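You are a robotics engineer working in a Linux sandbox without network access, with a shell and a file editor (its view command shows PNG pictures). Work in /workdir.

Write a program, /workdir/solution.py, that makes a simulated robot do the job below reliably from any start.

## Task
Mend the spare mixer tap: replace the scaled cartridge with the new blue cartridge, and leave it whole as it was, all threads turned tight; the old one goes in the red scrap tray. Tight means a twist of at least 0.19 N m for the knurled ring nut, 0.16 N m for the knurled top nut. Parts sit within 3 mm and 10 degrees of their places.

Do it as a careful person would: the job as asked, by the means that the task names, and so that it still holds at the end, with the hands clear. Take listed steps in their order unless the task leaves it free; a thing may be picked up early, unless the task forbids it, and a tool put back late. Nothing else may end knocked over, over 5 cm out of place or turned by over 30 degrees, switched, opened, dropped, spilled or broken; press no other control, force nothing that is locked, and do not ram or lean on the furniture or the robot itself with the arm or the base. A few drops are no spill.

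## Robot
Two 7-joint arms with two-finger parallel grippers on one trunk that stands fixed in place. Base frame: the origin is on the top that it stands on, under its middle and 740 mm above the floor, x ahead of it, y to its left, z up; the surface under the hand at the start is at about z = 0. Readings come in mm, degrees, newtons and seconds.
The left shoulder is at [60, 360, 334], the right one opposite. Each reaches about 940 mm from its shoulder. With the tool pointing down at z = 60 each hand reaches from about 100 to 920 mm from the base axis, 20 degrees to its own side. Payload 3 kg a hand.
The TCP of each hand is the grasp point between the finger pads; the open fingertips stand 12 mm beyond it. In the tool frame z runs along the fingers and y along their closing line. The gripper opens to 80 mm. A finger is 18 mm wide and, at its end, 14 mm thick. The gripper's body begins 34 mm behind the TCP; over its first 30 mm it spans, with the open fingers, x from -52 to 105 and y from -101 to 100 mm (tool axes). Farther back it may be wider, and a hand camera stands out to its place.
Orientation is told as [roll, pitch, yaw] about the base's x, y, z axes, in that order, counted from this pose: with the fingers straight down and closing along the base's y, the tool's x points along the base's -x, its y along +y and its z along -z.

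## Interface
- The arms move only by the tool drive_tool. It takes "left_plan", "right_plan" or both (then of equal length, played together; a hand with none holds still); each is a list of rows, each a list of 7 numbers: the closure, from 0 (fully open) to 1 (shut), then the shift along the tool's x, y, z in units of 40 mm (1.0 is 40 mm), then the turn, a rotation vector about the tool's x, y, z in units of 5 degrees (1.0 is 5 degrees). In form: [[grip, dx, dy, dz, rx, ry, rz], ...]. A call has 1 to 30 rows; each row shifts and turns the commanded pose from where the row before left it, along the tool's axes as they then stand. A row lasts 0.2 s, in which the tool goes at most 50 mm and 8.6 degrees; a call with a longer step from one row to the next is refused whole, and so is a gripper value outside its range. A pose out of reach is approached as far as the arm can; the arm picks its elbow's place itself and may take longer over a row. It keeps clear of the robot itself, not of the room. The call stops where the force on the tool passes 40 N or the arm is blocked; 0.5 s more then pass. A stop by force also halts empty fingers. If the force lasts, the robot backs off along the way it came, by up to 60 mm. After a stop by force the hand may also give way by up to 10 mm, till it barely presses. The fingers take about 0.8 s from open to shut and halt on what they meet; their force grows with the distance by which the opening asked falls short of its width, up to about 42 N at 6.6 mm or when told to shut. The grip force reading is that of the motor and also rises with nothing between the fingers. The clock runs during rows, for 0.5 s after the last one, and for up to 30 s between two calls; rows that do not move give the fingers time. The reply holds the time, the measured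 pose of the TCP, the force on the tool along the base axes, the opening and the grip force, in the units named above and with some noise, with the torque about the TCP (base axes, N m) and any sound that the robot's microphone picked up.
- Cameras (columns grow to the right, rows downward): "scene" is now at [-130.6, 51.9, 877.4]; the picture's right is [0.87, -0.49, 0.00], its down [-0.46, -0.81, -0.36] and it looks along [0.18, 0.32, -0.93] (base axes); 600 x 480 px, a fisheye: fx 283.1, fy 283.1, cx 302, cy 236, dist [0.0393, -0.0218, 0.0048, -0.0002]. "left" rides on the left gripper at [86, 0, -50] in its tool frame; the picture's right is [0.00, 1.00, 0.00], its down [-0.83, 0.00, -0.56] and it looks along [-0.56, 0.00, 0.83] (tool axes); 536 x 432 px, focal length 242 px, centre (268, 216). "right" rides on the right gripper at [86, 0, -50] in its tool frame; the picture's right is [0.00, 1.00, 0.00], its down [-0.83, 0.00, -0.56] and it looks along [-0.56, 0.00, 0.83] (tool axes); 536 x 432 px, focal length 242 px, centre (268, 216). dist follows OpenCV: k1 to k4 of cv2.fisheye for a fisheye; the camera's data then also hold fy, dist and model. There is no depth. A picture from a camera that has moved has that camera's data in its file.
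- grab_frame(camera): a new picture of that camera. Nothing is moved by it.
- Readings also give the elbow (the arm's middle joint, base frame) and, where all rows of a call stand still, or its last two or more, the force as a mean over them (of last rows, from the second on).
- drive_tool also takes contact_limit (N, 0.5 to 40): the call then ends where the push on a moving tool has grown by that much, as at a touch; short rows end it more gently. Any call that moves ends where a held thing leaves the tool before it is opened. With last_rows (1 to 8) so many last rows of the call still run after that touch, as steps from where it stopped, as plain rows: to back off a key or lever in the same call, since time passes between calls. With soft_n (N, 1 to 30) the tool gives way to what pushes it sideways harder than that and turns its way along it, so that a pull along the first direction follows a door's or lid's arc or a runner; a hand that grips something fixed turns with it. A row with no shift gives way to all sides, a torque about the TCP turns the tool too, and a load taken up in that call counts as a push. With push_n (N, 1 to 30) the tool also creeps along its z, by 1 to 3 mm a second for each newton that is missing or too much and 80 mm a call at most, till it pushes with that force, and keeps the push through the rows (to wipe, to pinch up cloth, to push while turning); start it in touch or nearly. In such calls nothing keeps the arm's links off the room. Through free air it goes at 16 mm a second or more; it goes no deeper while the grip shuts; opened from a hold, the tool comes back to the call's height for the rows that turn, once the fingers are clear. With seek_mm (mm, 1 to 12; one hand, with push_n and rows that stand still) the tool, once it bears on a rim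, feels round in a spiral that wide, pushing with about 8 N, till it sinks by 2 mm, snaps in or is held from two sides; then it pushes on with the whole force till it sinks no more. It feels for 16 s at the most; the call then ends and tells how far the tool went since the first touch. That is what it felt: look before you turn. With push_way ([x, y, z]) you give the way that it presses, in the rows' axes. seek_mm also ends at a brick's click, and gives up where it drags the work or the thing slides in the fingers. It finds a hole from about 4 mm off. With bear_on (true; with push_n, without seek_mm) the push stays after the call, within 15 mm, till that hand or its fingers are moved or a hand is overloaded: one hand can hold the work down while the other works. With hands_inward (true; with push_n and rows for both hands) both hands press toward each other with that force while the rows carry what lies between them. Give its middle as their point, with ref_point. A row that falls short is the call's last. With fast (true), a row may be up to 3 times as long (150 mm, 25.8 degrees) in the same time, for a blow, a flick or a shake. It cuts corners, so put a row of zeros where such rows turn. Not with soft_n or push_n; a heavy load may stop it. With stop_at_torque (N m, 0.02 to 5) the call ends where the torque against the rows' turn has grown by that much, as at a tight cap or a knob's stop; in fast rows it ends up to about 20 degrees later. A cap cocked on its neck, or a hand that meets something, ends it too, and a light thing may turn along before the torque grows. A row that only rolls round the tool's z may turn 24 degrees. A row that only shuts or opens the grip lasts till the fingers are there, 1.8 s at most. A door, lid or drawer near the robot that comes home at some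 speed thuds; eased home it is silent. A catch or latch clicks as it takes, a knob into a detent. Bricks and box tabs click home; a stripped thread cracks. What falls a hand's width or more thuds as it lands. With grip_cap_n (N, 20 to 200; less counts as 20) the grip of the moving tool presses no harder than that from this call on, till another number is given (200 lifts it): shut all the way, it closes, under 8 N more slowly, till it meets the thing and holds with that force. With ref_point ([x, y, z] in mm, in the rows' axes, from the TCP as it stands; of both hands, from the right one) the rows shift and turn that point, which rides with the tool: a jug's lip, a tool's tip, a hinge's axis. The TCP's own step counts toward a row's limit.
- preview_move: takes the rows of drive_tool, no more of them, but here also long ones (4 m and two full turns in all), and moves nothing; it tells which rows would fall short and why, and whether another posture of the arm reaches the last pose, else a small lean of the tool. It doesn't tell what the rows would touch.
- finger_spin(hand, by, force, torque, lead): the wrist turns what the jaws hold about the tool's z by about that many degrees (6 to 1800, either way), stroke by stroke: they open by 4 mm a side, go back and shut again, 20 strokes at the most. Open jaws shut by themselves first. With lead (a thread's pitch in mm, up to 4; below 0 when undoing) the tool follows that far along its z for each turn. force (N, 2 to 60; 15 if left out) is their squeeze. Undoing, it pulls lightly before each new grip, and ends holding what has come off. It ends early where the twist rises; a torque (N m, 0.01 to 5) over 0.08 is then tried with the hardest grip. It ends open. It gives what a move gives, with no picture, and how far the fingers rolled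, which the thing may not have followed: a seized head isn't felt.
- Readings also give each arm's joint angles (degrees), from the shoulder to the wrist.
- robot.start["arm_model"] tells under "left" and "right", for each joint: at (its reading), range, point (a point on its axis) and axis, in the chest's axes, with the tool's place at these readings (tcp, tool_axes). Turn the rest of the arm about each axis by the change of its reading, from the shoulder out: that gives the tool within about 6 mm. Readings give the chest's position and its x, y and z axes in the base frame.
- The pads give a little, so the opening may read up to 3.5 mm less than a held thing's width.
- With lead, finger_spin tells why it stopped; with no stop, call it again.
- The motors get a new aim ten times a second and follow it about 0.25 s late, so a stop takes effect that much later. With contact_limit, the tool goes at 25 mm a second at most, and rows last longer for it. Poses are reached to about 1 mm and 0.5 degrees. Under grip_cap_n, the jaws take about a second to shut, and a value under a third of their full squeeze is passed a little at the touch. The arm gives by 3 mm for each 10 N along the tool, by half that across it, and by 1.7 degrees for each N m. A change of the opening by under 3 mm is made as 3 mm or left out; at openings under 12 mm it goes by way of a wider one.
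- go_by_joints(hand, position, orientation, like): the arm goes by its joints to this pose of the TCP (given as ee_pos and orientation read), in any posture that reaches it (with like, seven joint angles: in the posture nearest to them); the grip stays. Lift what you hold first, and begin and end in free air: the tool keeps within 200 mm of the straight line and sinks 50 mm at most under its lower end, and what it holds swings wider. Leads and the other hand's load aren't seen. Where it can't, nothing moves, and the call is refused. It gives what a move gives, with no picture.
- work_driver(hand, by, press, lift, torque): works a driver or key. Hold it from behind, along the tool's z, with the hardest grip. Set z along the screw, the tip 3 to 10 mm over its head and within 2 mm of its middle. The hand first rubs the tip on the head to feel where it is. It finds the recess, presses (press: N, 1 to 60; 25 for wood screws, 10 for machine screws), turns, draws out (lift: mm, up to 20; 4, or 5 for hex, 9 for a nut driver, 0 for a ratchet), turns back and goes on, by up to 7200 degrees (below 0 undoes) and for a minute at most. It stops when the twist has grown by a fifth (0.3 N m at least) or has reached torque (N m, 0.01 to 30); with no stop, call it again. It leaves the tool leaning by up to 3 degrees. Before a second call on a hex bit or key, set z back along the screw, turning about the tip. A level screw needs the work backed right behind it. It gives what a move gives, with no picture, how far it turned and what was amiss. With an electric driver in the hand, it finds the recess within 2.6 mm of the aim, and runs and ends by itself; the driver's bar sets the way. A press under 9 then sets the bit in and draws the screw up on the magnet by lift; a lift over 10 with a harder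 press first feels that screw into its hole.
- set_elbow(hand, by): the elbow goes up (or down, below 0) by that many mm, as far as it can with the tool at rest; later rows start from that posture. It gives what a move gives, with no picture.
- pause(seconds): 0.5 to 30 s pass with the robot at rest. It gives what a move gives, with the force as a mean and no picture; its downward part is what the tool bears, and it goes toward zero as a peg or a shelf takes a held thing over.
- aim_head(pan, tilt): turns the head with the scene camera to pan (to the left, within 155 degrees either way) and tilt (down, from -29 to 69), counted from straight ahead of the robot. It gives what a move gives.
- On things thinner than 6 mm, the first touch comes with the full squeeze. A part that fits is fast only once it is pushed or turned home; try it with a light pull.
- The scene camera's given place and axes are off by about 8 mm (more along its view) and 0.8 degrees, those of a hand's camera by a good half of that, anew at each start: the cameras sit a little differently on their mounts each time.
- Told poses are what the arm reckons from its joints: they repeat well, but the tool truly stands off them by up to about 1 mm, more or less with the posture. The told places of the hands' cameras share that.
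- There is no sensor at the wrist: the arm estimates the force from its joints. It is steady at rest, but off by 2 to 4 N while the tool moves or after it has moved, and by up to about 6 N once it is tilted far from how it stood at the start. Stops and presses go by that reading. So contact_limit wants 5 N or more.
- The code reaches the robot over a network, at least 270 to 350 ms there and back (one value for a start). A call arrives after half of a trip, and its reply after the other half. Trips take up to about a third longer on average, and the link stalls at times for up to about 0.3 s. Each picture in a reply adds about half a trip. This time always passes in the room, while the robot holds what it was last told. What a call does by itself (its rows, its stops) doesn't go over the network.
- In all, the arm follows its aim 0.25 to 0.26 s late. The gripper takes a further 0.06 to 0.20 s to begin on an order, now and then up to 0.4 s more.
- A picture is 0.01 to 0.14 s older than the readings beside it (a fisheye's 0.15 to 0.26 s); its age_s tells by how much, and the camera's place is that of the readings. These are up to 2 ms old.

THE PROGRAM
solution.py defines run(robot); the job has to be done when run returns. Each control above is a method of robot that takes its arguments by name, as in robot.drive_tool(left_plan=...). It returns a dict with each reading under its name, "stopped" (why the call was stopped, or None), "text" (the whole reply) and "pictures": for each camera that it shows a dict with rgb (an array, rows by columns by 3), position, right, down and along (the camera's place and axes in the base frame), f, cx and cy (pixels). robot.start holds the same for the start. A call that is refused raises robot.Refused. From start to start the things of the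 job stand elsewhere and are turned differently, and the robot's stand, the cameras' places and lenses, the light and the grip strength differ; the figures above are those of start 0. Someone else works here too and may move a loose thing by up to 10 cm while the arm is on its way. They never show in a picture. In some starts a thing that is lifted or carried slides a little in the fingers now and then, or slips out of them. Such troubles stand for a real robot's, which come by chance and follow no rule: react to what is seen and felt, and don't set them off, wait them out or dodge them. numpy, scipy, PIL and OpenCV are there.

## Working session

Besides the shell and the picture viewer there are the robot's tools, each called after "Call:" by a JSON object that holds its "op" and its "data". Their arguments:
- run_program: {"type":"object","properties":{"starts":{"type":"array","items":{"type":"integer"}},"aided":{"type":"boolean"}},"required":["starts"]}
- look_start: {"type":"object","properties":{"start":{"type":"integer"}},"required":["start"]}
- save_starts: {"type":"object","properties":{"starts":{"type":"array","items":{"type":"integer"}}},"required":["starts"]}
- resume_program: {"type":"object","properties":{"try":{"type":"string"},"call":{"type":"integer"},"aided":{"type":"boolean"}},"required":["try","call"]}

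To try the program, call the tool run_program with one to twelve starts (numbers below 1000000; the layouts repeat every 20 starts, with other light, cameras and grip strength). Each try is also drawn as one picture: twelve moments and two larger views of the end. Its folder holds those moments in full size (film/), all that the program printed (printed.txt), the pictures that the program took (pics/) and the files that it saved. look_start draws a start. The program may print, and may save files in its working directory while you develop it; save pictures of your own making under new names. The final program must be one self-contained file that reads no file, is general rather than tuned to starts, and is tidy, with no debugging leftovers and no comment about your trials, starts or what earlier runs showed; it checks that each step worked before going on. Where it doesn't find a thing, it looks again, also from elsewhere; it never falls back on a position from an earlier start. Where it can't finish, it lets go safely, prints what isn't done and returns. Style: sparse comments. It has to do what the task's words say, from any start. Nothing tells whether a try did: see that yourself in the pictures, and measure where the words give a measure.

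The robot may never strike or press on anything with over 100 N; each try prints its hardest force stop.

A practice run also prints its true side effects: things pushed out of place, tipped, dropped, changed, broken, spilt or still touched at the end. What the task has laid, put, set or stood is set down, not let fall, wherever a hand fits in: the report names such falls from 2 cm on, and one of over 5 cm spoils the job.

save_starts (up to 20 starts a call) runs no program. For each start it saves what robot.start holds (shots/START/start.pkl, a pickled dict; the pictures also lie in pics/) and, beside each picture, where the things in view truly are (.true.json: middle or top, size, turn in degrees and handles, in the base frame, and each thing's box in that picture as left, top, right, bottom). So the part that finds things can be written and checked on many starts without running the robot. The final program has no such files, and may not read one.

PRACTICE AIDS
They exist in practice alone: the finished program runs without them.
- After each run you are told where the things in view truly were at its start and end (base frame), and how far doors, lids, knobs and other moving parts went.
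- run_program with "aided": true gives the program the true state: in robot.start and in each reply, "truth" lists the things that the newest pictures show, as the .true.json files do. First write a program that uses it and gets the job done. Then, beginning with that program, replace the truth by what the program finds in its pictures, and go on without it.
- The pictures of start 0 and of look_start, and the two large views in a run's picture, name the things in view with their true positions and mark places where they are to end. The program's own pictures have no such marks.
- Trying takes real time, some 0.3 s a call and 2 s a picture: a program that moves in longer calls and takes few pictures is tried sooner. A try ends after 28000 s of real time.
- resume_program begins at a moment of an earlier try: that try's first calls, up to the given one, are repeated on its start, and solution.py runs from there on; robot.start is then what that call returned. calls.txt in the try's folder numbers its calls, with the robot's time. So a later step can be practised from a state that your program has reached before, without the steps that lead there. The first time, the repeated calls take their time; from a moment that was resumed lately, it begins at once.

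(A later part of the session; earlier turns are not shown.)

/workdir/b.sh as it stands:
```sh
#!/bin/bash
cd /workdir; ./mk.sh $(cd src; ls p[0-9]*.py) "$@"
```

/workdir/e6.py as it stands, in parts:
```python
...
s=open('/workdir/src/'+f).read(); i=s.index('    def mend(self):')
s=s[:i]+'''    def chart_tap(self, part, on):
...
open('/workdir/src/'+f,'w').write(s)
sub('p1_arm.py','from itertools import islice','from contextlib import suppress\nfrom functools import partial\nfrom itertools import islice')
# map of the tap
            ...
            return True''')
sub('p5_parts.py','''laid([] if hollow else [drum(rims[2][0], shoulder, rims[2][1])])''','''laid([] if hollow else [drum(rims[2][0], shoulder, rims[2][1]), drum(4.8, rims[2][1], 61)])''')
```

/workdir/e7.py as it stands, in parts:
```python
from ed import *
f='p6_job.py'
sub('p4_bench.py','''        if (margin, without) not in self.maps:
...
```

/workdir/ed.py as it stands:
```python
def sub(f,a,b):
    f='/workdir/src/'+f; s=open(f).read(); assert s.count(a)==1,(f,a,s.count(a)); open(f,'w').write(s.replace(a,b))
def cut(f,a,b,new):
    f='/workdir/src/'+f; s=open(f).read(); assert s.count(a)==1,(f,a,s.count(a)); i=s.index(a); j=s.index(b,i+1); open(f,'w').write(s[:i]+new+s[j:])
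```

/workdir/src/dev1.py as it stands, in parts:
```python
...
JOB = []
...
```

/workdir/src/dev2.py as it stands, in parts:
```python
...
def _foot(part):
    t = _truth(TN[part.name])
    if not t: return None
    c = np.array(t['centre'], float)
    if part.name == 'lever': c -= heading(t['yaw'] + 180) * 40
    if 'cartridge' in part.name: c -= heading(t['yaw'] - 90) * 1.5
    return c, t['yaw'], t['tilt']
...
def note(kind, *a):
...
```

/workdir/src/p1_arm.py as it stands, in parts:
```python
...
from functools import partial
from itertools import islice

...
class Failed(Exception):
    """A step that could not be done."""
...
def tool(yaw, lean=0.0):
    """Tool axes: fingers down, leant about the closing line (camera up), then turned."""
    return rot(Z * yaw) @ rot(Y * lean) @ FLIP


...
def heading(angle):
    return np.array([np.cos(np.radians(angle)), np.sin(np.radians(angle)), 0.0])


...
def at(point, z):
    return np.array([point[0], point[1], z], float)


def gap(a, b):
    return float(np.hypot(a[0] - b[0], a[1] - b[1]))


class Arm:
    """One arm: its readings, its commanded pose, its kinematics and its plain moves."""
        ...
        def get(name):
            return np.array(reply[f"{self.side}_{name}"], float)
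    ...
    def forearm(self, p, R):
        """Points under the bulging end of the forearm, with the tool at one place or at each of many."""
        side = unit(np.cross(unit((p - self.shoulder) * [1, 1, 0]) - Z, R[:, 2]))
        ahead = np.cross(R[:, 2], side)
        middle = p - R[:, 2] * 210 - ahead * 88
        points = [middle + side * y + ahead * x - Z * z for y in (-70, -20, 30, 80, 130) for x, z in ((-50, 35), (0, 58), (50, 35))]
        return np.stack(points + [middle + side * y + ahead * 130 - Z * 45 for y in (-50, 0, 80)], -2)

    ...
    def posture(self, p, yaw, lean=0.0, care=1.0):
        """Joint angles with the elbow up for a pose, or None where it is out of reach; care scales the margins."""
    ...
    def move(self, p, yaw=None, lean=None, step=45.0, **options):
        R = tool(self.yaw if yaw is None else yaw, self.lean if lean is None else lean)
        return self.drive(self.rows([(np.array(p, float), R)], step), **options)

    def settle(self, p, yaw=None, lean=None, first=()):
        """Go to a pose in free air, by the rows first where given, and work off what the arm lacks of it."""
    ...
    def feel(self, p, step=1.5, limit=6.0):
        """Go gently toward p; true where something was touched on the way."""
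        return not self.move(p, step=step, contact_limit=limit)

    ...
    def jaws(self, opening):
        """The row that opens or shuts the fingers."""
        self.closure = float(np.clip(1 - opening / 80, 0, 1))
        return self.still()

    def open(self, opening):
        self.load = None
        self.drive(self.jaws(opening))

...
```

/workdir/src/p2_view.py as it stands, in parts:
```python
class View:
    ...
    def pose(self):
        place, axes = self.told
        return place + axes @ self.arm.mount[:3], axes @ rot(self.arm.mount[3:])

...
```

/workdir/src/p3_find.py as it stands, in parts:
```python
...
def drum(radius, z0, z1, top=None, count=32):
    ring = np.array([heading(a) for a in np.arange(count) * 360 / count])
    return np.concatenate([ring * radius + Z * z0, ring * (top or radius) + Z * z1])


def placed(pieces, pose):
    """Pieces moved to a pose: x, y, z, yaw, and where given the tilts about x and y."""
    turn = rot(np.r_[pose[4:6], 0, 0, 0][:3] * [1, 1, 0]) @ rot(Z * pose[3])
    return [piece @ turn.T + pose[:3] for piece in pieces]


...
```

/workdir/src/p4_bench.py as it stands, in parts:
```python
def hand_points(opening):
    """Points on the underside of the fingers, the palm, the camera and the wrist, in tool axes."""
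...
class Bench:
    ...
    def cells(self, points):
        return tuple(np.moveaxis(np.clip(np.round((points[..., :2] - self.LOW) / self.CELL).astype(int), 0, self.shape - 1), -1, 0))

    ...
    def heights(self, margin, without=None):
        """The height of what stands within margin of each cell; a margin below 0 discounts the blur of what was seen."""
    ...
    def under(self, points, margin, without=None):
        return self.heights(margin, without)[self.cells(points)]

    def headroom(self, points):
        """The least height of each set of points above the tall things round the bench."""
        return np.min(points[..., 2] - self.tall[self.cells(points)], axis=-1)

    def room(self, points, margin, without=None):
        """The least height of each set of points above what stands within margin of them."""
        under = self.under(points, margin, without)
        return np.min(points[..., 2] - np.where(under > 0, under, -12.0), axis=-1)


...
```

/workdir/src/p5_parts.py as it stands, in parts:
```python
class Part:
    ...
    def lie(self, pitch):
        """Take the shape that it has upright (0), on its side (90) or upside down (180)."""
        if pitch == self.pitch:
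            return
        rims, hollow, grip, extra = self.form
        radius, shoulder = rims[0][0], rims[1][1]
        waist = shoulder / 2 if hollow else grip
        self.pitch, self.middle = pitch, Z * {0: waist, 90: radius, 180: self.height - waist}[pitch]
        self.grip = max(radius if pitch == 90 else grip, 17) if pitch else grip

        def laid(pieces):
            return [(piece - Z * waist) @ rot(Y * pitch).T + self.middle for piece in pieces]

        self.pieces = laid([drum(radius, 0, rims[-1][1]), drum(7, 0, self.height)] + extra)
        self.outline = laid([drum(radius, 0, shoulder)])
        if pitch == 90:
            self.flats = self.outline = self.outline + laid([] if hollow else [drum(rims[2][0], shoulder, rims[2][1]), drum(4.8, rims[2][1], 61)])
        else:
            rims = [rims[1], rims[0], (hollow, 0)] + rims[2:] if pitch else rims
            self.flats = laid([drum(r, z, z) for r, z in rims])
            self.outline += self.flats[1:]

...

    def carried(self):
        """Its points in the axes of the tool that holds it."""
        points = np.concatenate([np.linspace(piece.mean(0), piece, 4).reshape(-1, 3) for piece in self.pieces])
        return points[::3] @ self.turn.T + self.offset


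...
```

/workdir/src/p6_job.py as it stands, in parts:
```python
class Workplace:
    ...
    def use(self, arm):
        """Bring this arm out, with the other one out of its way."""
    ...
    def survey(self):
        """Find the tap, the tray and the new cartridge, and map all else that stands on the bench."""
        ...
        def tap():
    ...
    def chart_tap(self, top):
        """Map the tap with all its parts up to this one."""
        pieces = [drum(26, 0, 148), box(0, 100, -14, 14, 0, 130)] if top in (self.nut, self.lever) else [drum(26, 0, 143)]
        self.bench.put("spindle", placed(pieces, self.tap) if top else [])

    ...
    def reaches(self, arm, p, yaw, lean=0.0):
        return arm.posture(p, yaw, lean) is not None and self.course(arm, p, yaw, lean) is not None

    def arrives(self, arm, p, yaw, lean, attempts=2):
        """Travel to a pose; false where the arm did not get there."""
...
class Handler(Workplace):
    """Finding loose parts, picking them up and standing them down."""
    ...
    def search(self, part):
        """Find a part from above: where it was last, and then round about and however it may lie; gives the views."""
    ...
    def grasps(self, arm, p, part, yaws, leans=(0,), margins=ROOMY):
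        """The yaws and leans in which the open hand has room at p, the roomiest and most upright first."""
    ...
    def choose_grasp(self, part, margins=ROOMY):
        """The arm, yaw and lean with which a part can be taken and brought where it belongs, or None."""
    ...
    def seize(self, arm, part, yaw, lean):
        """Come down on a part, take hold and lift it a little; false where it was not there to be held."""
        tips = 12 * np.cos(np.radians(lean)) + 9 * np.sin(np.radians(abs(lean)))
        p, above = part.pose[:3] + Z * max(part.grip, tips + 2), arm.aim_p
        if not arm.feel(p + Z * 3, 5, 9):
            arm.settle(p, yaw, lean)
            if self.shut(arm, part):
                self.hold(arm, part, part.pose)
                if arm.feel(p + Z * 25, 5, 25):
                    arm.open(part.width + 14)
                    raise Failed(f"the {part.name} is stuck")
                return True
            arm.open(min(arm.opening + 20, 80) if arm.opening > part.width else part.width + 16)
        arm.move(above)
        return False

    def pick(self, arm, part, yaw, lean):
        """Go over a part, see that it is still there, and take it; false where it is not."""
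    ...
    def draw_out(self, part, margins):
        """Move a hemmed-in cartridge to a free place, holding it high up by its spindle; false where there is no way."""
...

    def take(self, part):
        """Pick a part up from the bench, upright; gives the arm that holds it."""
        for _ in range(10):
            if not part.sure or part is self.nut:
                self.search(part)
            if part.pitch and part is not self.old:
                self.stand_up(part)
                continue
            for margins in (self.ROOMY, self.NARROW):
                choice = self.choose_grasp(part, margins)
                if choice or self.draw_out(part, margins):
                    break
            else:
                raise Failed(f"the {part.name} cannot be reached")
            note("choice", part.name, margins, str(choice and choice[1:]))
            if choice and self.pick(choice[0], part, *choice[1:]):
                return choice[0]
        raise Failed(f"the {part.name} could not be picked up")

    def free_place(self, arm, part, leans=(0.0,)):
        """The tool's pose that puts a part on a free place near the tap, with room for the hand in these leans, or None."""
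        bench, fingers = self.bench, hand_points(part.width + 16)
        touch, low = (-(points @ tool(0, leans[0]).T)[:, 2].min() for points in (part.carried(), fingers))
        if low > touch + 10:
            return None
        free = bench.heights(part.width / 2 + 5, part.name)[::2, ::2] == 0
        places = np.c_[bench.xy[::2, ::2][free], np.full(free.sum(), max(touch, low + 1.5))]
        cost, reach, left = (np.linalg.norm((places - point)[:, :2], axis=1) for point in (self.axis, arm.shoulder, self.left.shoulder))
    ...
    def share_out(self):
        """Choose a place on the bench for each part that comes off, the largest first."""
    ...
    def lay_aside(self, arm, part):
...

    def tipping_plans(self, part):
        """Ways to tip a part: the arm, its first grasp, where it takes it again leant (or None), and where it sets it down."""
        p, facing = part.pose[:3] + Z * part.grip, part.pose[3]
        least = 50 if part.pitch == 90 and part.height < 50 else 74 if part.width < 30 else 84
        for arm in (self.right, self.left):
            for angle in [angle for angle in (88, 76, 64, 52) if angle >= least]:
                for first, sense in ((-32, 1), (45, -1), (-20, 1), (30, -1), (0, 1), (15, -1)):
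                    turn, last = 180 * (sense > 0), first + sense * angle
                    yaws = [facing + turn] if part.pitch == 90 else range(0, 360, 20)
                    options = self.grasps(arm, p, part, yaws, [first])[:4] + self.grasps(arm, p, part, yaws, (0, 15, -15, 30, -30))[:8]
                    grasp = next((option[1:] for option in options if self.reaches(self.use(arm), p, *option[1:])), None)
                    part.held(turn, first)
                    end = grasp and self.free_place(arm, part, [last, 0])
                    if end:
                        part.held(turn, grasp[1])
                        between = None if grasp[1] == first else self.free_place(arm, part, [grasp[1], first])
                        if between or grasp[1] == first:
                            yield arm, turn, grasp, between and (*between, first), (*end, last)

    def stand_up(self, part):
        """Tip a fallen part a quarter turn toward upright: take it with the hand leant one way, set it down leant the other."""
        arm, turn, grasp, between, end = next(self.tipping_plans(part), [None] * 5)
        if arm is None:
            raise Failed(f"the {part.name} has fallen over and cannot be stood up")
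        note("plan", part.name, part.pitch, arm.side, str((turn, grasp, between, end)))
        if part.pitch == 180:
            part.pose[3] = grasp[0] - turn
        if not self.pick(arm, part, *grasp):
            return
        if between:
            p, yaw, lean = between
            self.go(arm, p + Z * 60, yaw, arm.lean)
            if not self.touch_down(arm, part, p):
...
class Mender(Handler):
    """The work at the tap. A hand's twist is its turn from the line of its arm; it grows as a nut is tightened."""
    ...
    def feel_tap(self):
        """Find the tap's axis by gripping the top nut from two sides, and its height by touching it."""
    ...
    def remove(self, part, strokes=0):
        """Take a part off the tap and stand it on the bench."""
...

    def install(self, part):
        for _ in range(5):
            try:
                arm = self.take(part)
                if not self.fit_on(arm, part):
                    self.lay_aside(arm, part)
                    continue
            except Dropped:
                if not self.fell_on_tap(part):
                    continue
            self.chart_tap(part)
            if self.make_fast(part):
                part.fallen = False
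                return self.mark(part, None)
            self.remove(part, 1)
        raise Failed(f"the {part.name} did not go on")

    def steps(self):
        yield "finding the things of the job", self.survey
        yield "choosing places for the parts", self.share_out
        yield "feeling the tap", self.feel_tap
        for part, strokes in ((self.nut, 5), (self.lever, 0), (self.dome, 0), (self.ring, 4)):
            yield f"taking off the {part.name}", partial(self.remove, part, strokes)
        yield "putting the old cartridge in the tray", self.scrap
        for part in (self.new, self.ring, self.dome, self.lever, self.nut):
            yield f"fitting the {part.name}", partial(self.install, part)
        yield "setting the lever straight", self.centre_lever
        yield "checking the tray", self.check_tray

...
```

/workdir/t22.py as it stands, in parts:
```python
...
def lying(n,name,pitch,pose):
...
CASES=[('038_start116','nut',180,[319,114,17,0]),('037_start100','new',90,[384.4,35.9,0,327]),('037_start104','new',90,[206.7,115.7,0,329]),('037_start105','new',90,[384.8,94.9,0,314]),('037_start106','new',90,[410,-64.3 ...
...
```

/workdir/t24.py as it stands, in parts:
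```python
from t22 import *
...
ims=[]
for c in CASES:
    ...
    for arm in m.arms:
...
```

View /workdir/v/a.png

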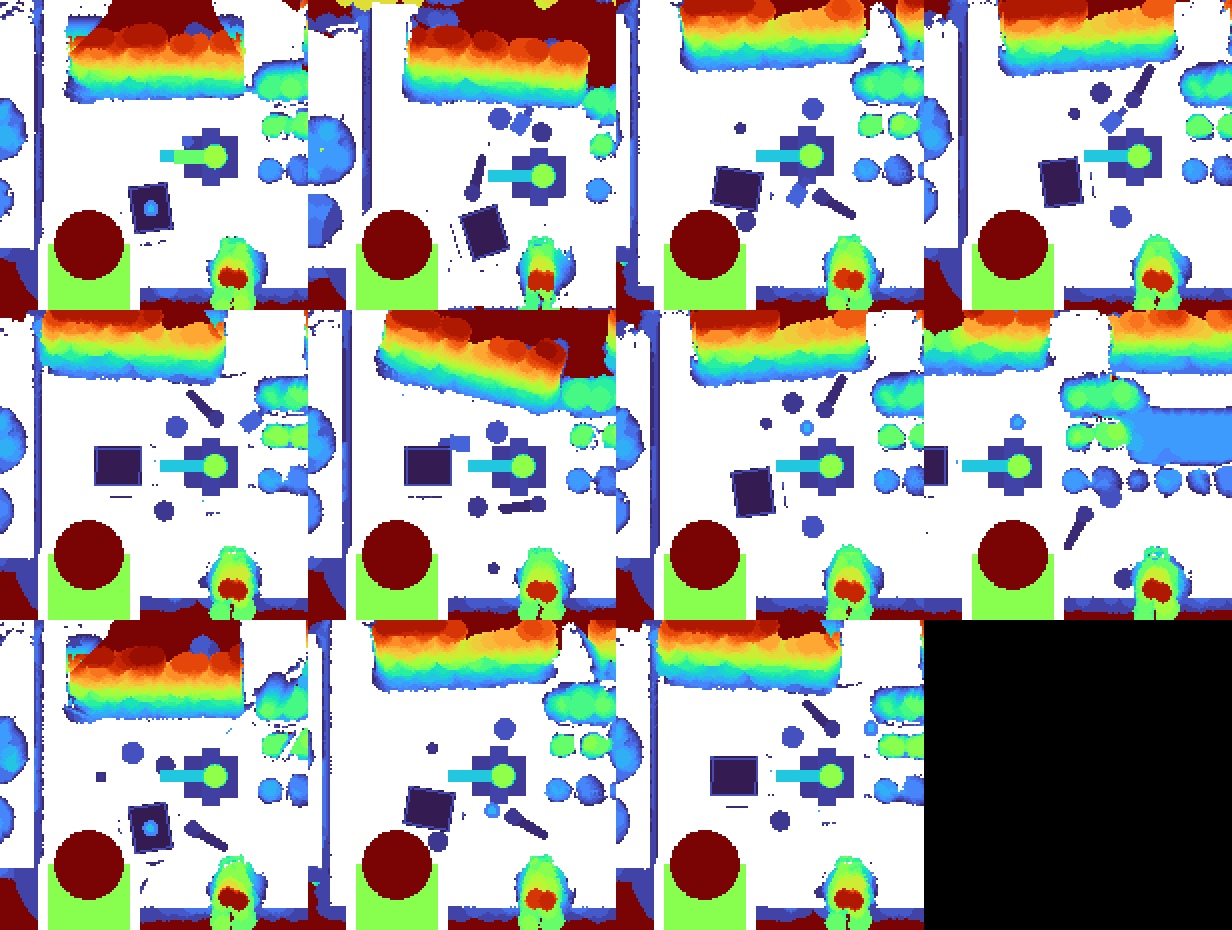

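```bash
cd /workdir
mkdir -p old/src_c8a; cp src/*.py old/src_c8a/; cat ed.py; cat src/x6.py; python lg.py 038_start96 318 332 | cut -c1-200; python lg.py 038_start116 490 514 | cut -c1-200; cat runs/038_start96/calls.txt | sed -n 1,5p
```

```text
def sub(f,a,b):
    f='/workdir/src/'+f; s=open(f).read(); assert s.count(a)==1,(f,a,s.count(a)); open(f,'w').write(s.replace(a,b))
def cut(f,a,b,new):
    f='/workdir/src/'+f; s=open(f).read(); assert s.count(a)==1,(f,a,s.count(a)); i=s.index(a); j=s.index(b,i+1); open(f,'w').write(s[:i]+new+s[j:])


def _drop(self, arm, part, p, yaw):
    rng = np.random.default_rng(int(abs(self.tap[0] * 1000)) + len(self.robot.log))
    self.straighten(arm)
    poses = self.course(arm, p, yaw, arm.lean)
    k = max(2, int(len(poses) * rng.uniform(0.25, 1.0)))
    rows = arm.rows(poses[:k], 49)
    arm.load = None
    for row in rows[-2:]: row[0] = 1 - (part.width + 10) / 80
    arm.closure = rows[-1][0]
    arm.drive(rows)
    part.pose = np.r_[at(arm.p, 0), 0]; z = arm.p[2]
    self.views_of(part.pose, 2)
    t = _truth(TN[part.name])
    if t is None:
        for s in ([0, 150], [0, -150], [-120, 0]):
            self.views_of(part.pose[:3] + at(s, 0), 1); t = _truth(TN[part.name])
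            if t: break
    note("landed", part.name, part.pose[:2], z, str(t and (round(gap(t['centre'], part.pose)), t['centre'], t['yaw'], t['tilt'])))
    if t:
        c = at(t['centre'], 0)
        self.views_of(c, 2)
        self.bench.put(part.name, [drum(max(t['size']) / 2, 0, t['foot_top_z'][1]) + c])
def _aside(self, arm, part):
    self.bench.put(f"place of {part.name}", [])
    p, yaw = self.places.pop(part)
    _drop(self, arm, part, p + Z * 60, yaw)
def _mend(self):
    self.survey(); self.share_out(); self.feel_tap()
    self.lay_aside = lambda arm, part: _aside(self, arm, part)
    self.remove(self.nut, 5); self.remove(self.lever)
    self.bench.put("spindle", placed([drum(26, 0, 143)], self.tap))
    self.remove(self.dome); self.remove(self.ring, 4)
    self.bench.put("spindle", [])
    self.lift_off(self.old); self.clear_tap(self.worker, self.old); arm = self.worker
    p, yaw = next(goal for goal in islice(self.goals(arm, self.old, 0, arm.lean), 80) if self.reaches(arm, *goal, arm.lean))
    _drop(self, arm, self.old, p + Z * 80, yaw)
    arm = self.take(self.new)
    p, yaw = next(goal for goal in self.goals(arm, self.new, 0, arm.lean) if self.reaches(arm, *goal, arm.lean))
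    _drop(self, arm, self.new, at(p, 165), yaw)
Mender.mend = _mend
318 539s r stall:ring nut/take:ring nut/pick:ring nut/seize:ring nut/move [259.7 249.9  74.5] y150 w61.6 F[0 0 0] T0.00 
319 540s r install:ring nut/take:ring nut/search:ring nut/views_of/open [259.8 250.1  74.4] y150 w80.2 F[0 0 0] T0.03 
320 prev  nut/take:ring nut/search:ring nut/views_of/reaches/course/can ok
321 prev  nut/take:ring nut/search:ring nut/views_of/arrives/course/can ok
322 544s r ring nut/take:ring nut/search:ring nut/views_of/arrives/follow [286.3 331.8 150.5] y72 w80.2 F[0 0 0] T0.01 
323 545s r ring nut/take:ring nut/search:ring nut/views_of/arrives/follow [286.6 331.4 150.5] y72 w80.2 F[0 0 0] T0.01 
324 546s r install:ring nut/take:ring nut/search:ring nut/views_of/look [286.5 332.4 150.4] y72 w80.2 F[0 1 0] T-0.04 
325 LOOK install:ring nut/take:ring nut/search:ring nut/views_of/look new[281  45 107]y-90t0 lev[130  65   8]y60t0 dome[340 251  14]y-45t0 nut[280 330   8]y-88t0 tray[151 208  13]y8t0
326 prev  nut/take:ring nut/search:ring nut/views_of/reaches/course/can ok
327 prev  nut/take:ring nut/search:ring nut/views_of/arrives/course/can ok
328 550s r ring nut/take:ring nut/search:ring nut/views_of/arrives/follow [344.8 237.  151.1] y-8 w80.2 F[-1  2  0] T0.00 
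329 551s r install:ring nut/take:ring nut/search:ring nut/views_of/look [344.5 237.4 150.7] y-8 w80.2 F[-1  1  0] T0.01 
330 LOOK install:ring nut/take:ring nut/search:ring nut/views_of/look new[281  45 107]y-90t0 lev[130  65   8]y60t0 ring[307 169   8]y66t0 dome[340 251  14]y-45t0 nut[280 330   8]y-88t0 tray[151 208  1
331 553s r install:ring nut/take:ring nut/search:ring nut/views_of/open [344.5 237.4 150.7] y-8 w80.2 F[-1  1  0] T0.02 
490 835s r install:lever/fit_on:lever/lower:lever/feel/move [282.   44.8 131.9] y91 w37.3 F[-3  0  1] T0.13 STOP stopped in row 21 (right hand): the force on the tool changed by as much as was asked; 
491 836s r install:lever/fit_on:lever/open [282.   44.7 131.8] y91 w49.2 F[-3  0  0] T0.13 
492 837s r install:lever/fit_on:lever/move [281.1  45.3 174.8] y91 w49.2 F[-3  0 -1] T0.01 
493 838s r install:lever/make_fast:lever/standing:lever/over_tap/move [281.5  44.9 174.6] y91 w49.2 F[-3  0  0] T0.01 
494 840s r install:lever/make_fast:lever/standing:lever/over_tap [281.5  44.9 174.6] y91 w16.2 F[-2  0  0] T0.01 
495 842s r install:lever/make_fast:lever/standing:lever/feel/move [281.6  45.3 150.4] y91 w16.2 F[-3  0  0] T0.15 
496 844s r install:lever/make_fast:lever/standing:lever/feel/move [281.6  45.3 144.9] y91 w16.5 F[-2  0  0] T0.13 STOP stopped in row 9 (right hand): the force on the tool changed by as much as was as
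497 846s r install:lever/make_fast:lever/standing:lever/move [280.9  44.  174.7] y91 w16.2 F[-1  3  0] T-0.07 
498 847s r install:top nut/take:top nut/search:top nut/views_of/open [280.8  44.3 174.8] y91 w79.9 F[-1  3 -1] T-0.07 
499 prev op nut/take:top nut/search:top nut/views_of/reaches/course/can ok
500 prev op nut/take:top nut/search:top nut/views_of/arrives/course/can ok
501 850s r ll:top nut/take:top nut/search:top nut/views_of/arrives/follow [360.5 189.5 154. ] y61 w79.9 F[-1  1 -1] T-0.14 
502 851s r ll:top nut/take:top nut/search:top nut/views_of/arrives/follow [360.5 189.4 149.8] y61 w79.9 F[-2  1  0] T-0.05 
503 852s r install:top nut/take:top nut/search:top nut/views_of/look [360.5 189.4 150. ] y61 w79.9 F[-2  1  0] T-0.05 
504 LOOK install:top nut/take:top nut/search:top nut/views_of/look new[281  45 107]y-90t0 lev[282  85 123]y-90t4 dome[282  45 103]y-100t0 nut[319 114  26]y-91t180 old[151 205  40]y-51t0 tray[151 208  
505 prev op nut/take:top nut/search:top nut/views_of/reaches/course/can ok
506 prev op nut/take:top nut/search:top nut/views_of/arrives/course/can ok
507 857s r ll:top nut/take:top nut/search:top nut/views_of/arrives/follow [243.7 154.8 156.8] y151 w79.9 F[-3  1  2] T0.01 
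508 858s r ll:top nut/take:top nut/search:top nut/views_of/arrives/follow [243.8 155.5 149.6] y151 w79.9 F[-3  0  0] T0.19 
509 859s r install:top nut/take:top nut/search:top nut/views_of/look [243.9 155.3 149.4] y151 w79.9 F[-3  0  0] T0.19 
510 LOOK install:top nut/take:top nut/search:top nut/views_of/look new[281  45 107]y-90t0 lev[282  85 123]y-90t4 dome[282  45 103]y-100t0 nut[319 114  26]y-91t180 old[151 205  40]y-51t0 tray[151 208  
511 861s r withdraw/open [243.9 155.3 149.4] y151 w79.9 F[-3  0  0] T0.19 
512 862s r withdraw/move [243.8 155.4 219.1] y151 w79.9 F[-2  0 -1] T-0.03 
1 2.2 s drive_tool
2 3.3 s drive_tool
3 3.8 s grab_frame
4 5.1 s drive_tool
5 6.4 s drive_tool
```

```bash
cd /workdir; cat > e8.py <<'E'
from ed import *
sub('p5_parts.py','''    def carried(self):
        """Its points in the axes of the tool that holds it."""
        points = np.concatenate([np.linspace(piece.mean(0), piece, 4).reshape(-1, 3) for piece in self.pieces])
        return points[::3] @ self.turn.T + self.offset
''','''    def carried(self):
        """Its points in the axes of the tool that holds it."""
        return self.points @ self.turn.T + self.offset
''')
sub('p5_parts.py','''        self.outline = laid([drum(radius, 0, shoulder)])
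''','''        self.points = np.concatenate([np.linspace(piece.mean(0), piece, 4).reshape(-1, 3) for piece in self.pieces])[::3]
        self.outline = laid([drum(radius, 0, shoulder)])
''')
sub('p6_job.py','''        if not arm.feel(p + Z * 3, 5, 9):
            arm.settle(p, yaw, lean)
''','''        if arm.feel(p + Z * 3, 5, 9):
            part.shunned.append((arm, yaw))
        else:
            arm.settle(p, yaw, lean)
''')
cut('p6_job.py','    def take(self, part):','    def free_place','''    def slides(self, part):
        """Ways to slide a part by its top to a more open place, the best first: arm, start, yaw, lean and shift."""
        bench, hand = self.bench, hand_points(0)
        body, points = placed([part.pieces[0], part.points], part.pose)
        top = at(body.mean(0), body[:, 2].max())
        low, tall = (ndimage.distance_transform_edt(bench.heights(1, part.name) <= z) * bench.CELL for z in (0, 45))
        openness = np.minimum(low - part.width / 2 - 45, 0) + np.minimum(tall - 120, 0)
        ways = np.array([heading(angle) * length for angle in range(0, 360, 15) for length in (25, 50, 80, 110)])
        gains = openness[bench.cells(top + ways)] - openness[bench.cells(top)] - 0.15 * np.linalg.norm(ways, axis=1)
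        rim = [top + heading(angle) * part.width * 0.42 for angle in range(0, 360, 45)]
        for margin in (15, 5, 0):
            starts = [(spot - tool(yaw, lean) @ [-9 * np.sign(lean), 0, 12], yaw, lean) for lean in (0, 15, -15, 30, -30, 45)
                      for spot in {0: [top] + rim, 90: [top], 180: rim}[part.pitch] for yaw in range(0, 360, 15)]
            starts = [(p, yaw, lean) for p, yaw, lean in starts if bench.room(hand @ tool(yaw, lean).T + p, margin, part.name) > 4]
            for way in ways[np.argsort(-gains)[:(gains > 3).sum()]]:
                steps = np.linspace(0 * way, way, 14)[:, None]
                overlaps = (bench.under(points + steps, 1, part.name) > part.pose[2] + 4).sum(1)
                if overlaps[-1] or overlaps.max() > overlaps[0]:
                    continue
                for arm, (p, yaw, lean) in product((self.right, self.left), starts):
                    R = tool(yaw, lean)
                    if bench.room(hand @ R.T + p + steps, margin, part.name).min() > 4:
                        if all(bench.headroom(arm.forearm(end, R)) > 5 and arm.posture(end, yaw, lean) is not None for end in (p, p + way)):
                            yield arm, p, yaw, lean, way

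    def slide(self, part):
        """Slide a hemmed-in part toward the open under the shut fingertips; true where it has moved."""
        if part.height > 50 and not part.pitch:
            return False
        for arm, p, yaw, lean, way in islice(self.slides(part), 0, 200, 5):
            if self.reaches(self.use(arm), p, yaw, lean) and self.arrives(arm, p + Z * 50, yaw, lean):
                break
        else:
            return False
        before = part.pose
        arm.open(0)
        if not arm.feel(p + Z * 6, 5, 9) and arm.feel(p - Z * 8, 1.2, 7):
            arm.move(arm.aim_p - Z * 2.5)
            note("slide", part.name, part.pitch, arm.side, p, yaw, lean, way, arm.p[2] - p[2], arm.force)
            arm.feel(arm.aim_p + way, 5, 20)
            note("slid", arm.p - p, arm.force)
        arm.move(arm.aim_p + Z * 50)
        part.fallen, part.pose = True, before + np.r_[at(arm.p - p, 0), 0] / 2
        self.search(part)
        note("moved", part.pose - before)
        return gap(part.pose, before) > 8

    def ready(self, part):
        """Find a part, stand it up and bring it into the open as far as needed; gives the arm, yaw and lean to take it with."""
        for _ in range(12):
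            if not part.sure or part is self.nut:
                self.search(part)
            for margins in (self.ROOMY, self.NARROW):
                if part.pitch and part is not self.old:
                    handled = self.stand_up(part, margins)
                else:
                    choice = self.choose_grasp(part, margins)
                    note("choice", part.name, margins, str(choice and choice[1:]))
                    if choice:
                        return choice
                    handled = self.draw_out(part, margins)
                if handled or margins is self.ROOMY and self.slide(part):
                    break
            else:
                break
        raise Failed(f"the {part.name} lies where it cannot be taken")

    def take(self, part):
        """Pick a part up from the bench, upright; gives the arm that holds it."""
        for _ in range(8):
            arm, yaw, lean = self.ready(part)
            if self.pick(arm, part, yaw, lean):
                return arm
        raise Failed(f"the {part.name} could not be picked up")

''')
sub('p6_job.py','def tipping_plans(self, part):','def tipping_plans(self, part, margins):')
sub('p6_job.py','''options = self.grasps(arm, p, part, yaws, [first])[:4] + self.grasps(arm, p, part, yaws, (0, 15, -15, 30, -30))[:8]''',
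'''options = self.grasps(arm, p, part, yaws, [first], margins)[:4]
                    options += self.grasps(arm, p, part, yaws, (0, 15, -15, 30, -30), margins)[:8]''')
sub('p6_job.py','''    def stand_up(self, part):
        """Tip a fallen part a quarter turn toward upright: take it with the hand leant one way, set it down leant the other."""
        arm, turn, grasp, between, end = next(self.tipping_plans(part), [None] * 5)
        if arm is None:
            raise Failed(f"the {part.name} has fallen over and cannot be stood up")
''','''    def stand_up(self, part, margins):
        """Try to tip a fallen part a quarter turn toward upright; false where there is no way."""
        plan = next(self.tipping_plans(part, margins), None)
        if plan:
            self.tip(part, *plan)
        return plan is not None

    def tip(self, part, arm, turn, grasp, between, end):
        """Take a part with the hand leant one way, and set it down with the hand leant the other."""
''')
sub('p6_job.py','''    def install(self, part):
''','''    def rescue(self):
        """See to the parts that have been dropped, while the tap is low and leaves most room."""
        for part in (self.ring, self.dome, self.lever, self.nut):
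            if part.grasp is None:
                with suppress(Dropped):
                    self.ready(part)

    def install(self, part):
''')
sub('p6_job.py','''        for part in (self.new, self.ring, self.dome, self.lever, self.nut):
            yield f"fitting''','''        yield "standing dropped parts up", self.rescue
        for part in (self.new, self.ring, self.dome, self.lever, self.nut):
            yield f"fitting''')
sub('p1_arm.py','import islice','import islice, product')
E
python e8.py
cat > src/x9.py <<'E'


SLIPS = {'top nut': 1, 'lever': 1, 'dome': 1, 'ring nut': 1, 'old cartridge': 1, 'new cartridge': 1}
_drive = Arm.drive
def _slip(self, rows, **o):
    part = self.load
    stack = [f.name for f in traceback.extract_stack()]
    if part and SLIPS.get(part.name) and 'follow' in stack and len(rows) > 3 and 'ready' not in stack and not part.pitch:
        SLIPS[part.name] -= 1
        rng = np.random.default_rng(int(abs(JOB[0].tap[0] * 1000)) + len(JOB[0].robot.log))
        k = int(rng.integers(3, min(len(rows), 9) + 1))
        rows = [list(r) for r in rows[:k]]
        for r in rows[-2:]: r[0] = 1 - (part.width + 10) / 80
        self.load = None
        _drive(self, rows, **o)
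        self.load = part
        return _drive(self, self.jaws(0))
    return _drive(self, rows, **o)
Arm.drive = _slip
def _try(self, part, fn):
    try:
        fn(); note("OK", part.name, str(_foot(part)))
    except Failed as e:
        note("FAIL", part.name, str(e), str(part.pose), str(_foot(part)))
        if self.worker.load: self.worker.open(80)
        self.worker.move(at(self.worker.aim_p, 200))
        return False
    return True
def _steps(self):
    def job():
        self.survey(); self.share_out(); self.feel_tap()
        lost = [part for part, strokes in ((self.nut, 5), (self.lever, 0), (self.dome, 0), (self.ring, 4)) if not _try(self, part, lambda: self.remove(part, strokes))]
        _try(self, self.old, self.scrap)
        for part in (self.ring, self.dome, self.lever, self.nut):
            if part not in lost: _try(self, part, lambda: self.lay_aside(self.take(part), part))
        _try(self, self.new, lambda: self.install(self.new))
    yield "test", job
Mender.steps = _steps
E
./b.sh dev1.py dev2.py; cat > t25.py <<'E'
from t22 import *
CASES+= [('038_start96','ring',0,[307,169,0,0]),('037_start104','ring',0,[118.5,257.7,0,0]),('037_start106','nut',0,[-9,71,0,0])]
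for c in CASES:
    m,part=lying(*c)
    if c[0]=='038_start116': m.chart_tap(None)
    t=time.time(); s=list(islice(m.slides(part),0,200,5)); print(c,round(time.time()-t,1),len(s))
    for a,p,y,l,w in s[:2]: print('    ',a.side,p.round(),y,l,w.round())
E
python t25.py
```

```text
1899 ../solution.py
('038_start116', 'nut', 180, [319, 114, 17, 0]) 0.8 11
     right [327. 113.  47.] 30 30 [  0. 110.   0.]
     right [324. 106.  47.] 30 30 [ 0. 80.  0.]
('037_start100', 'new', 90, [384.4, 35.9, 0, 327]) 0.4 24
     right [364.  50.  49.] 180 30 [-22.  12.   0.]
     right [363.  50.  47.] 345 0 [-24.   6.   0.]
('037_start104', 'new', 90, [206.7, 115.7, 0, 329]) 1.2 40
     right [184. 129.  47.] 0 0 [-48.  13.   0.]
     right [189. 132.  49.] 30 -15 [-48.  13.   0.]
('037_start105', 'new', 90, [384.8, 94.9, 0, 314]) 0.5 40
     right [367. 114.  47.] 0 0 [22. 12.  0.]
     right [361. 112.  49.] 195 -15 [22. 12.  0.]
('037_start106', 'new', 90, [410, -64.3, 0, 311.6]) 0.2 6
     right [393. -47.  49.] 105 30 [ 0. 25.  0.]
     left [393. -47.  49.] 285 -30 [-6. 24.  0.]
('037_start109', 'new', 90, [341.5, 229, 0, 84]) 0.6 40
     right [339. 203.  47.] 0 0 [40. 69.  0.]
     right [339. 203.  47.] 195 0 [40. 69.  0.]
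('037_start105', 'nut', 180, [388, 207, 0, 0]) 0.6 40
     right [398. 207.  27.] 210 0 [-21.  77.   0.]
     right [395. 214.  27.] 225 0 [-21.  77.   0.]
('037_start102', 'dome', 180, [205, 116.6, 0, 0]) 1.1 40
     right [184. 117.  39.] 210 0 [-77. -21.   0.]
     right [183. 115.  42.] 75 30 [-77. -21.   0.]
('038_start96', 'ring', 0, [307, 169, 0, 0]) 0.9 40
     right [321. 168.  29.] 15 15 [25.  0.  0.]
     right [315. 181.  29.] 15 15 [22. 12.  0.]
('037_start104', 'ring', 0, [118.5, 257.7, 0, 0]) 1.1 40
     right [104. 246.  30.] 105 -30 [-21. -77.   0.]
     right [105. 246.  30.] 90 -30 [-13. -48.   0.]
('037_start106', 'nut', 0, [-9, 71, 0, 0]) 0.2 0
```

```bash
cd /workdir; ./b.sh dev1.py dev2.py x9.py
```

```text
1937 ../solution.py
```

Call:
{"op": "run_program", "data": {"starts": [96,100,105,109], "aided": true}}

```text
start 96: the program ran to its end; ended at 1390 s after 936 calls; force stops 1, the hardest at 40 N; side effects: mend worn was dropped, not set down; picture: runs/039_start96/film.png
truly, at the start (base frame, mm): blue cartridge middle [380.0, -20.0, 36.0], turned -36.0 degrees; loose chrome lever middle [282.0, 85.0, 125.0], turned -90.0 degrees; chrome dome middle [282.0, 45.0, 103.0], turned -90.0 degrees; knurled top nut middle [282.0, 45.0, 141.0], turned -90.0 degrees; mend scrap top [151.0, 208.0, 4.0], turned 8.0 degrees; vent tube middle [462.0, -93.0, 51.0], turned 90.0 degrees; vent tube middle [462.0, -155.0, 51.0], turned 90.0 degrees; vent tube middle [462.0, -217.0, 51.0], turned 90.0 degrees; tap leaflet middle [534.0, 196.0, 133.0], turned -90.0 degrees; vent stand middle [462.0, -155.0, 23.0], turned -90.0 degrees; green baby bottle middle [357.0, -100.0, 55.0], turned -70.0 degrees; pan support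 middle [347.0, 600.0, 22.0], turned -70.0 degrees; yellow baby bottle middle [357.0, -183.0, 55.0], turned -50.0 degrees; baby bottle leaflet middle [631.0, -405.0, 133.0], turned -90.0 degrees
truly, at the end (base frame, mm): blue cartridge middle [281.0, 45.0, 107.0], turned -89.0 degrees; loose chrome lever middle [119.0, 55.0, 7.0], turned 7.0 degrees; knurled ring nut middle [360.0, 317.0, 8.0], turned 162.0 degrees; chrome dome middle [293.0, 272.0, 14.0], turned 127.0 degrees; knurled top nut middle [198.0, 112.0, 8.0], turned 12.0 degrees; scaled cartridge middle [163.0, 139.0, 18.0], turned -104.0 degrees; mend scrap top [150.0, 215.0, 4.0], turned 9.0 degrees; yellow hood middle [247.0, -93.0, 23.0], turned 90.0 degrees; green baby bottle middle [357.0, -100.0, 55.0], turned -70.0 degrees; vent tube middle [462.0, -93.0, 51.0], turned 90.0 degrees; yellow baby bottle middle [357.0, -183.0, 55.0], turned -50.0 degrees; red scrap tray middle [150.0, 215.0, 13.0], turned 9.0 degrees; pink collar middle [247.0, -171.0, 10.0], turned 90.0 degrees; tap leaflet middle [534.0, 196.0, 133.0], turned -90.0 degrees; vent stand middle [462.0, -155.0, 23.0], turned -90.0 degrees; vent tube middle [462.0, -217.0, 51.0], turned 90.0 degrees
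The tap is mended.

start 100: the program ran to its end; ended at 1658 s after 1005 calls; force stops 2, the hardest at 40 N; side effects: mend worn was dropped, not set down; picture: runs/039_start100/film.png
truly, at the start (base frame, mm): blue cartridge middle [309.0, 180.0, 36.0], turned 177.0 degrees; loose chrome lever middle [232.0, 35.0, 125.0], turned -90.0 degrees; chrome dome middle [232.0, -5.0, 103.0], turned -90.0 degrees; knurled top nut middle [232.0, -5.0, 141.0], turned -90.0 degrees; mend scrap top [88.0, 142.0, 4.0], turned 17.0 degrees; vent tube middle [412.0, -143.0, 51.0], turned 90.0 degrees; tap leaflet middle [520.0, 120.0, 133.0], turned -94.0 degrees; vent tube middle [412.0, -205.0, 51.0], turned 90.0 degrees; pan support middle [297.0, 550.0, 22.0], turned -70.0 degrees; vent tube middle [412.0, -267.0, 51.0], turned 90.0 degrees; green baby bottle middle [307.0, -150.0, 55.0], turned -70.0 degrees; vent stand middle [412.0, -205.0, 23.0], turned -90.0 degrees
truly, at the end (base frame, mm): blue cartridge middle [230.0, -5.0, 107.0], turned -88.0 degrees; loose chrome lever middle [228.0, 163.0, 8.0], turned 158.0 degrees; knurled ring nut middle [682.0, 612.0, 23.0], turned -117.0 degrees; chrome dome middle [343.0, 377.0, 26.0], turned 135.0 degrees; knurled top nut middle [340.0, 129.0, 8.0], turned -65.0 degrees; scaled cartridge middle [187.0, 113.0, 19.0], turned -153.0 degrees; mend scrap top [82.0, 145.0, 4.0], turned 18.0 degrees; yellow hood middle [197.0, -143.0, 23.0], turned 90.0 degrees; green baby bottle middle [307.0, -150.0, 55.0], turned -70.0 degrees; vent tube middle [412.0, -143.0, 51.0], turned 90.0 degrees; yellow baby bottle middle [307.0, -233.0, 55.0], turned -50.0 degrees; red scrap tray middle [82.0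, 145.0, 13.0], turned 18.0 degrees; pink collar middle [197.0, -221.0, 10.0], turned 90.0 degrees; vent stand middle [412.0, -205.0, 23.0], turned -90.0 degrees; tap leaflet middle [520.0, 120.0, 133.0], turned -94.0 degrees; vent tube middle [412.0, -267.0, 51.0], turned 90.0 degrees
The tap is mended.

start 105: the program ran to its end; ended at 978 s after 633 calls; force stops 2, the hardest at 40 N; side effects: mend worn was dropped, not set down; picture: runs/039_start105/film.png
truly, at the start (base frame, mm): blue cartridge middle [366.0, 163.0, 36.0], turned 161.0 degrees; loose chrome lever middle [282.0, 85.0, 125.0], turned -90.0 degrees; chrome dome middle [282.0, 45.0, 103.0], turned -90.0 degrees; knurled top nut middle [282.0, 45.0, 141.0], turned -90.0 degrees; mend scrap top [217.0, 238.0, 4.0], turned -173.0 degrees; vent tube middle [462.0, -93.0, 51.0], turned 90.0 degrees; vent tube middle [462.0, -155.0, 51.0], turned 90.0 degrees; vent tube middle [462.0, -217.0, 51.0], turned 90.0 degrees; vent stand middle [462.0, -155.0, 23.0], turned -90.0 degrees; green baby bottle middle [357.0, -100.0, 55.0], turned -70.0 degrees; yellow baby bottle middle [357.0, -183.0, 55.0], turned -50.0 degrees; tap leaflet middle [612.0, 176.0, 133.0], turned -86.0 degrees; yellow hood middle [247.0, -93.0, 23.0], turned 90.0 degrees; baby bottle leaflet middle [631.0, -405.0, 133.0], turned -90.0 degrees; pink collar middle [247.0, -171.0, 10.0], turned 90.0 degrees
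truly, at the end (base frame, mm): blue cartridge middle [280.0, 45.0, 107.0], turned -88.0 degrees; loose chrome lever middle [416.0, -2.0, 8.0], turned 150.0 degrees; knurled ring nut middle [422.0, 171.0, 8.0], turned -89.0 degrees; chrome dome middle [264.0, 365.0, 26.0], turned 75.0 degrees; knurled top nut middle [400.0, 89.0, 8.0], turned -131.0 degrees; scaled cartridge middle [193.0, 162.0, 36.0], turned 6.0 degrees; mend scrap top [217.0, 238.0, 4.0], turned -173.0 degrees; yellow hood middle [247.0, -93.0, 23.0], turned 90.0 degrees; green baby bottle middle [357.0, -100.0, 55.0], turned -70.0 degrees; vent tube middle [462.0, -93.0, 51.0], turned 90.0 degrees; red scrap tray middle [217.0, 238.0, 13.0], turned -173.0 degrees; yellow baby bottle middle [357.0, -183.0, 55.0], turned -50.0 degrees; pink collar middle [247.0, -171.0, 10.0], turned 90.0 degrees; vent stand middle [462.0, -155.0, 23.0], turned -90.0 degrees; teat middle [247.0, -249.0, 19.0], turned 90.0 degrees; tap leaflet middle [612.0, 176.0, 133.0], turned -86.0 degrees
The tap is mended.

start 109: the program ran to its end; ended at 994 s after 688 calls; force stops 0; side effects: mend worn was dropped, not set down; picture: runs/039_start109/film.png
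truly, at the start (base frame, mm): blue cartridge middle [140.0, 72.0, 36.0], turned -87.0 degrees; loose chrome lever middle [282.0, 85.0, 125.0], turned -90.0 degrees; chrome dome middle [282.0, 45.0, 103.0], turned -90.0 degrees; knurled top nut middle [282.0, 45.0, 141.0], turned -90.0 degrees; mend scrap top [282.0, 285.0, 4.0], turned -90.0 degrees; vent tube middle [462.0, -93.0, 51.0], turned 90.0 degrees; vent tube middle [462.0, -155.0, 51.0], turned 90.0 degrees; vent tube middle [462.0, -217.0, 51.0], turned 90.0 degrees; tap leaflet middle [567.0, 177.0, 133.0], turned -105.0 degrees; vent stand middle [462.0, -155.0, 23.0], turned -90.0 degrees; green baby bottle middle [357.0, -100.0, 55.0], turned -70.0 degrees; yellow baby bottle middle [357.0, -183.0, 55.0], turned -50.0 degrees; pan support middle [347.0, 600.0, 22.0], turned -70.0 degrees; red scrap tray middle [282.0, 285.0, 13.0], turned -90.0 degrees; yellow hood middle [247.0, -93.0, 23.0], turned 90.0 degrees
truly, at the end (base frame, mm): blue cartridge middle [281.0, 45.0, 107.0], turned -88.0 degrees; loose chrome lever middle [232.0, 156.0, 8.0], turned -129.0 degrees; knurled ring nut middle [160.0, 171.0, 8.0], turned 120.0 degrees; chrome dome middle [390.0, 201.0, 14.0], turned -61.0 degrees; knurled top nut middle [369.0, 109.0, 8.0], turned -5.0 degrees; scaled cartridge middle [294.0, 332.0, 22.0], turned -85.0 degrees; mend scrap top [291.0, 295.0, 4.0], turned -85.0 degrees; yellow hood middle [247.0, -93.0, 23.0], turned 90.0 degrees; green baby bottle middle [357.0, -100.0, 55.0], turned -70.0 degrees; yellow baby bottle middle [357.0, -183.0, 55.0], turned -50.0 degrees; pink collar middle [247.0, -171.0, 10.0], turned 90.0 degrees; red scrap tray middle [291.0, 295.0, 13.0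], turned -85.0 degrees; tap leaflet middle [567.0, 177.0, 133.0], turned -105.0 degrees; teat middle [247.0, -249.0, 19.0], turned 90.0 degrees; green hood middle [247.0, -327.0, 23.0], turned 90.0 degrees
The tap is mended.
```

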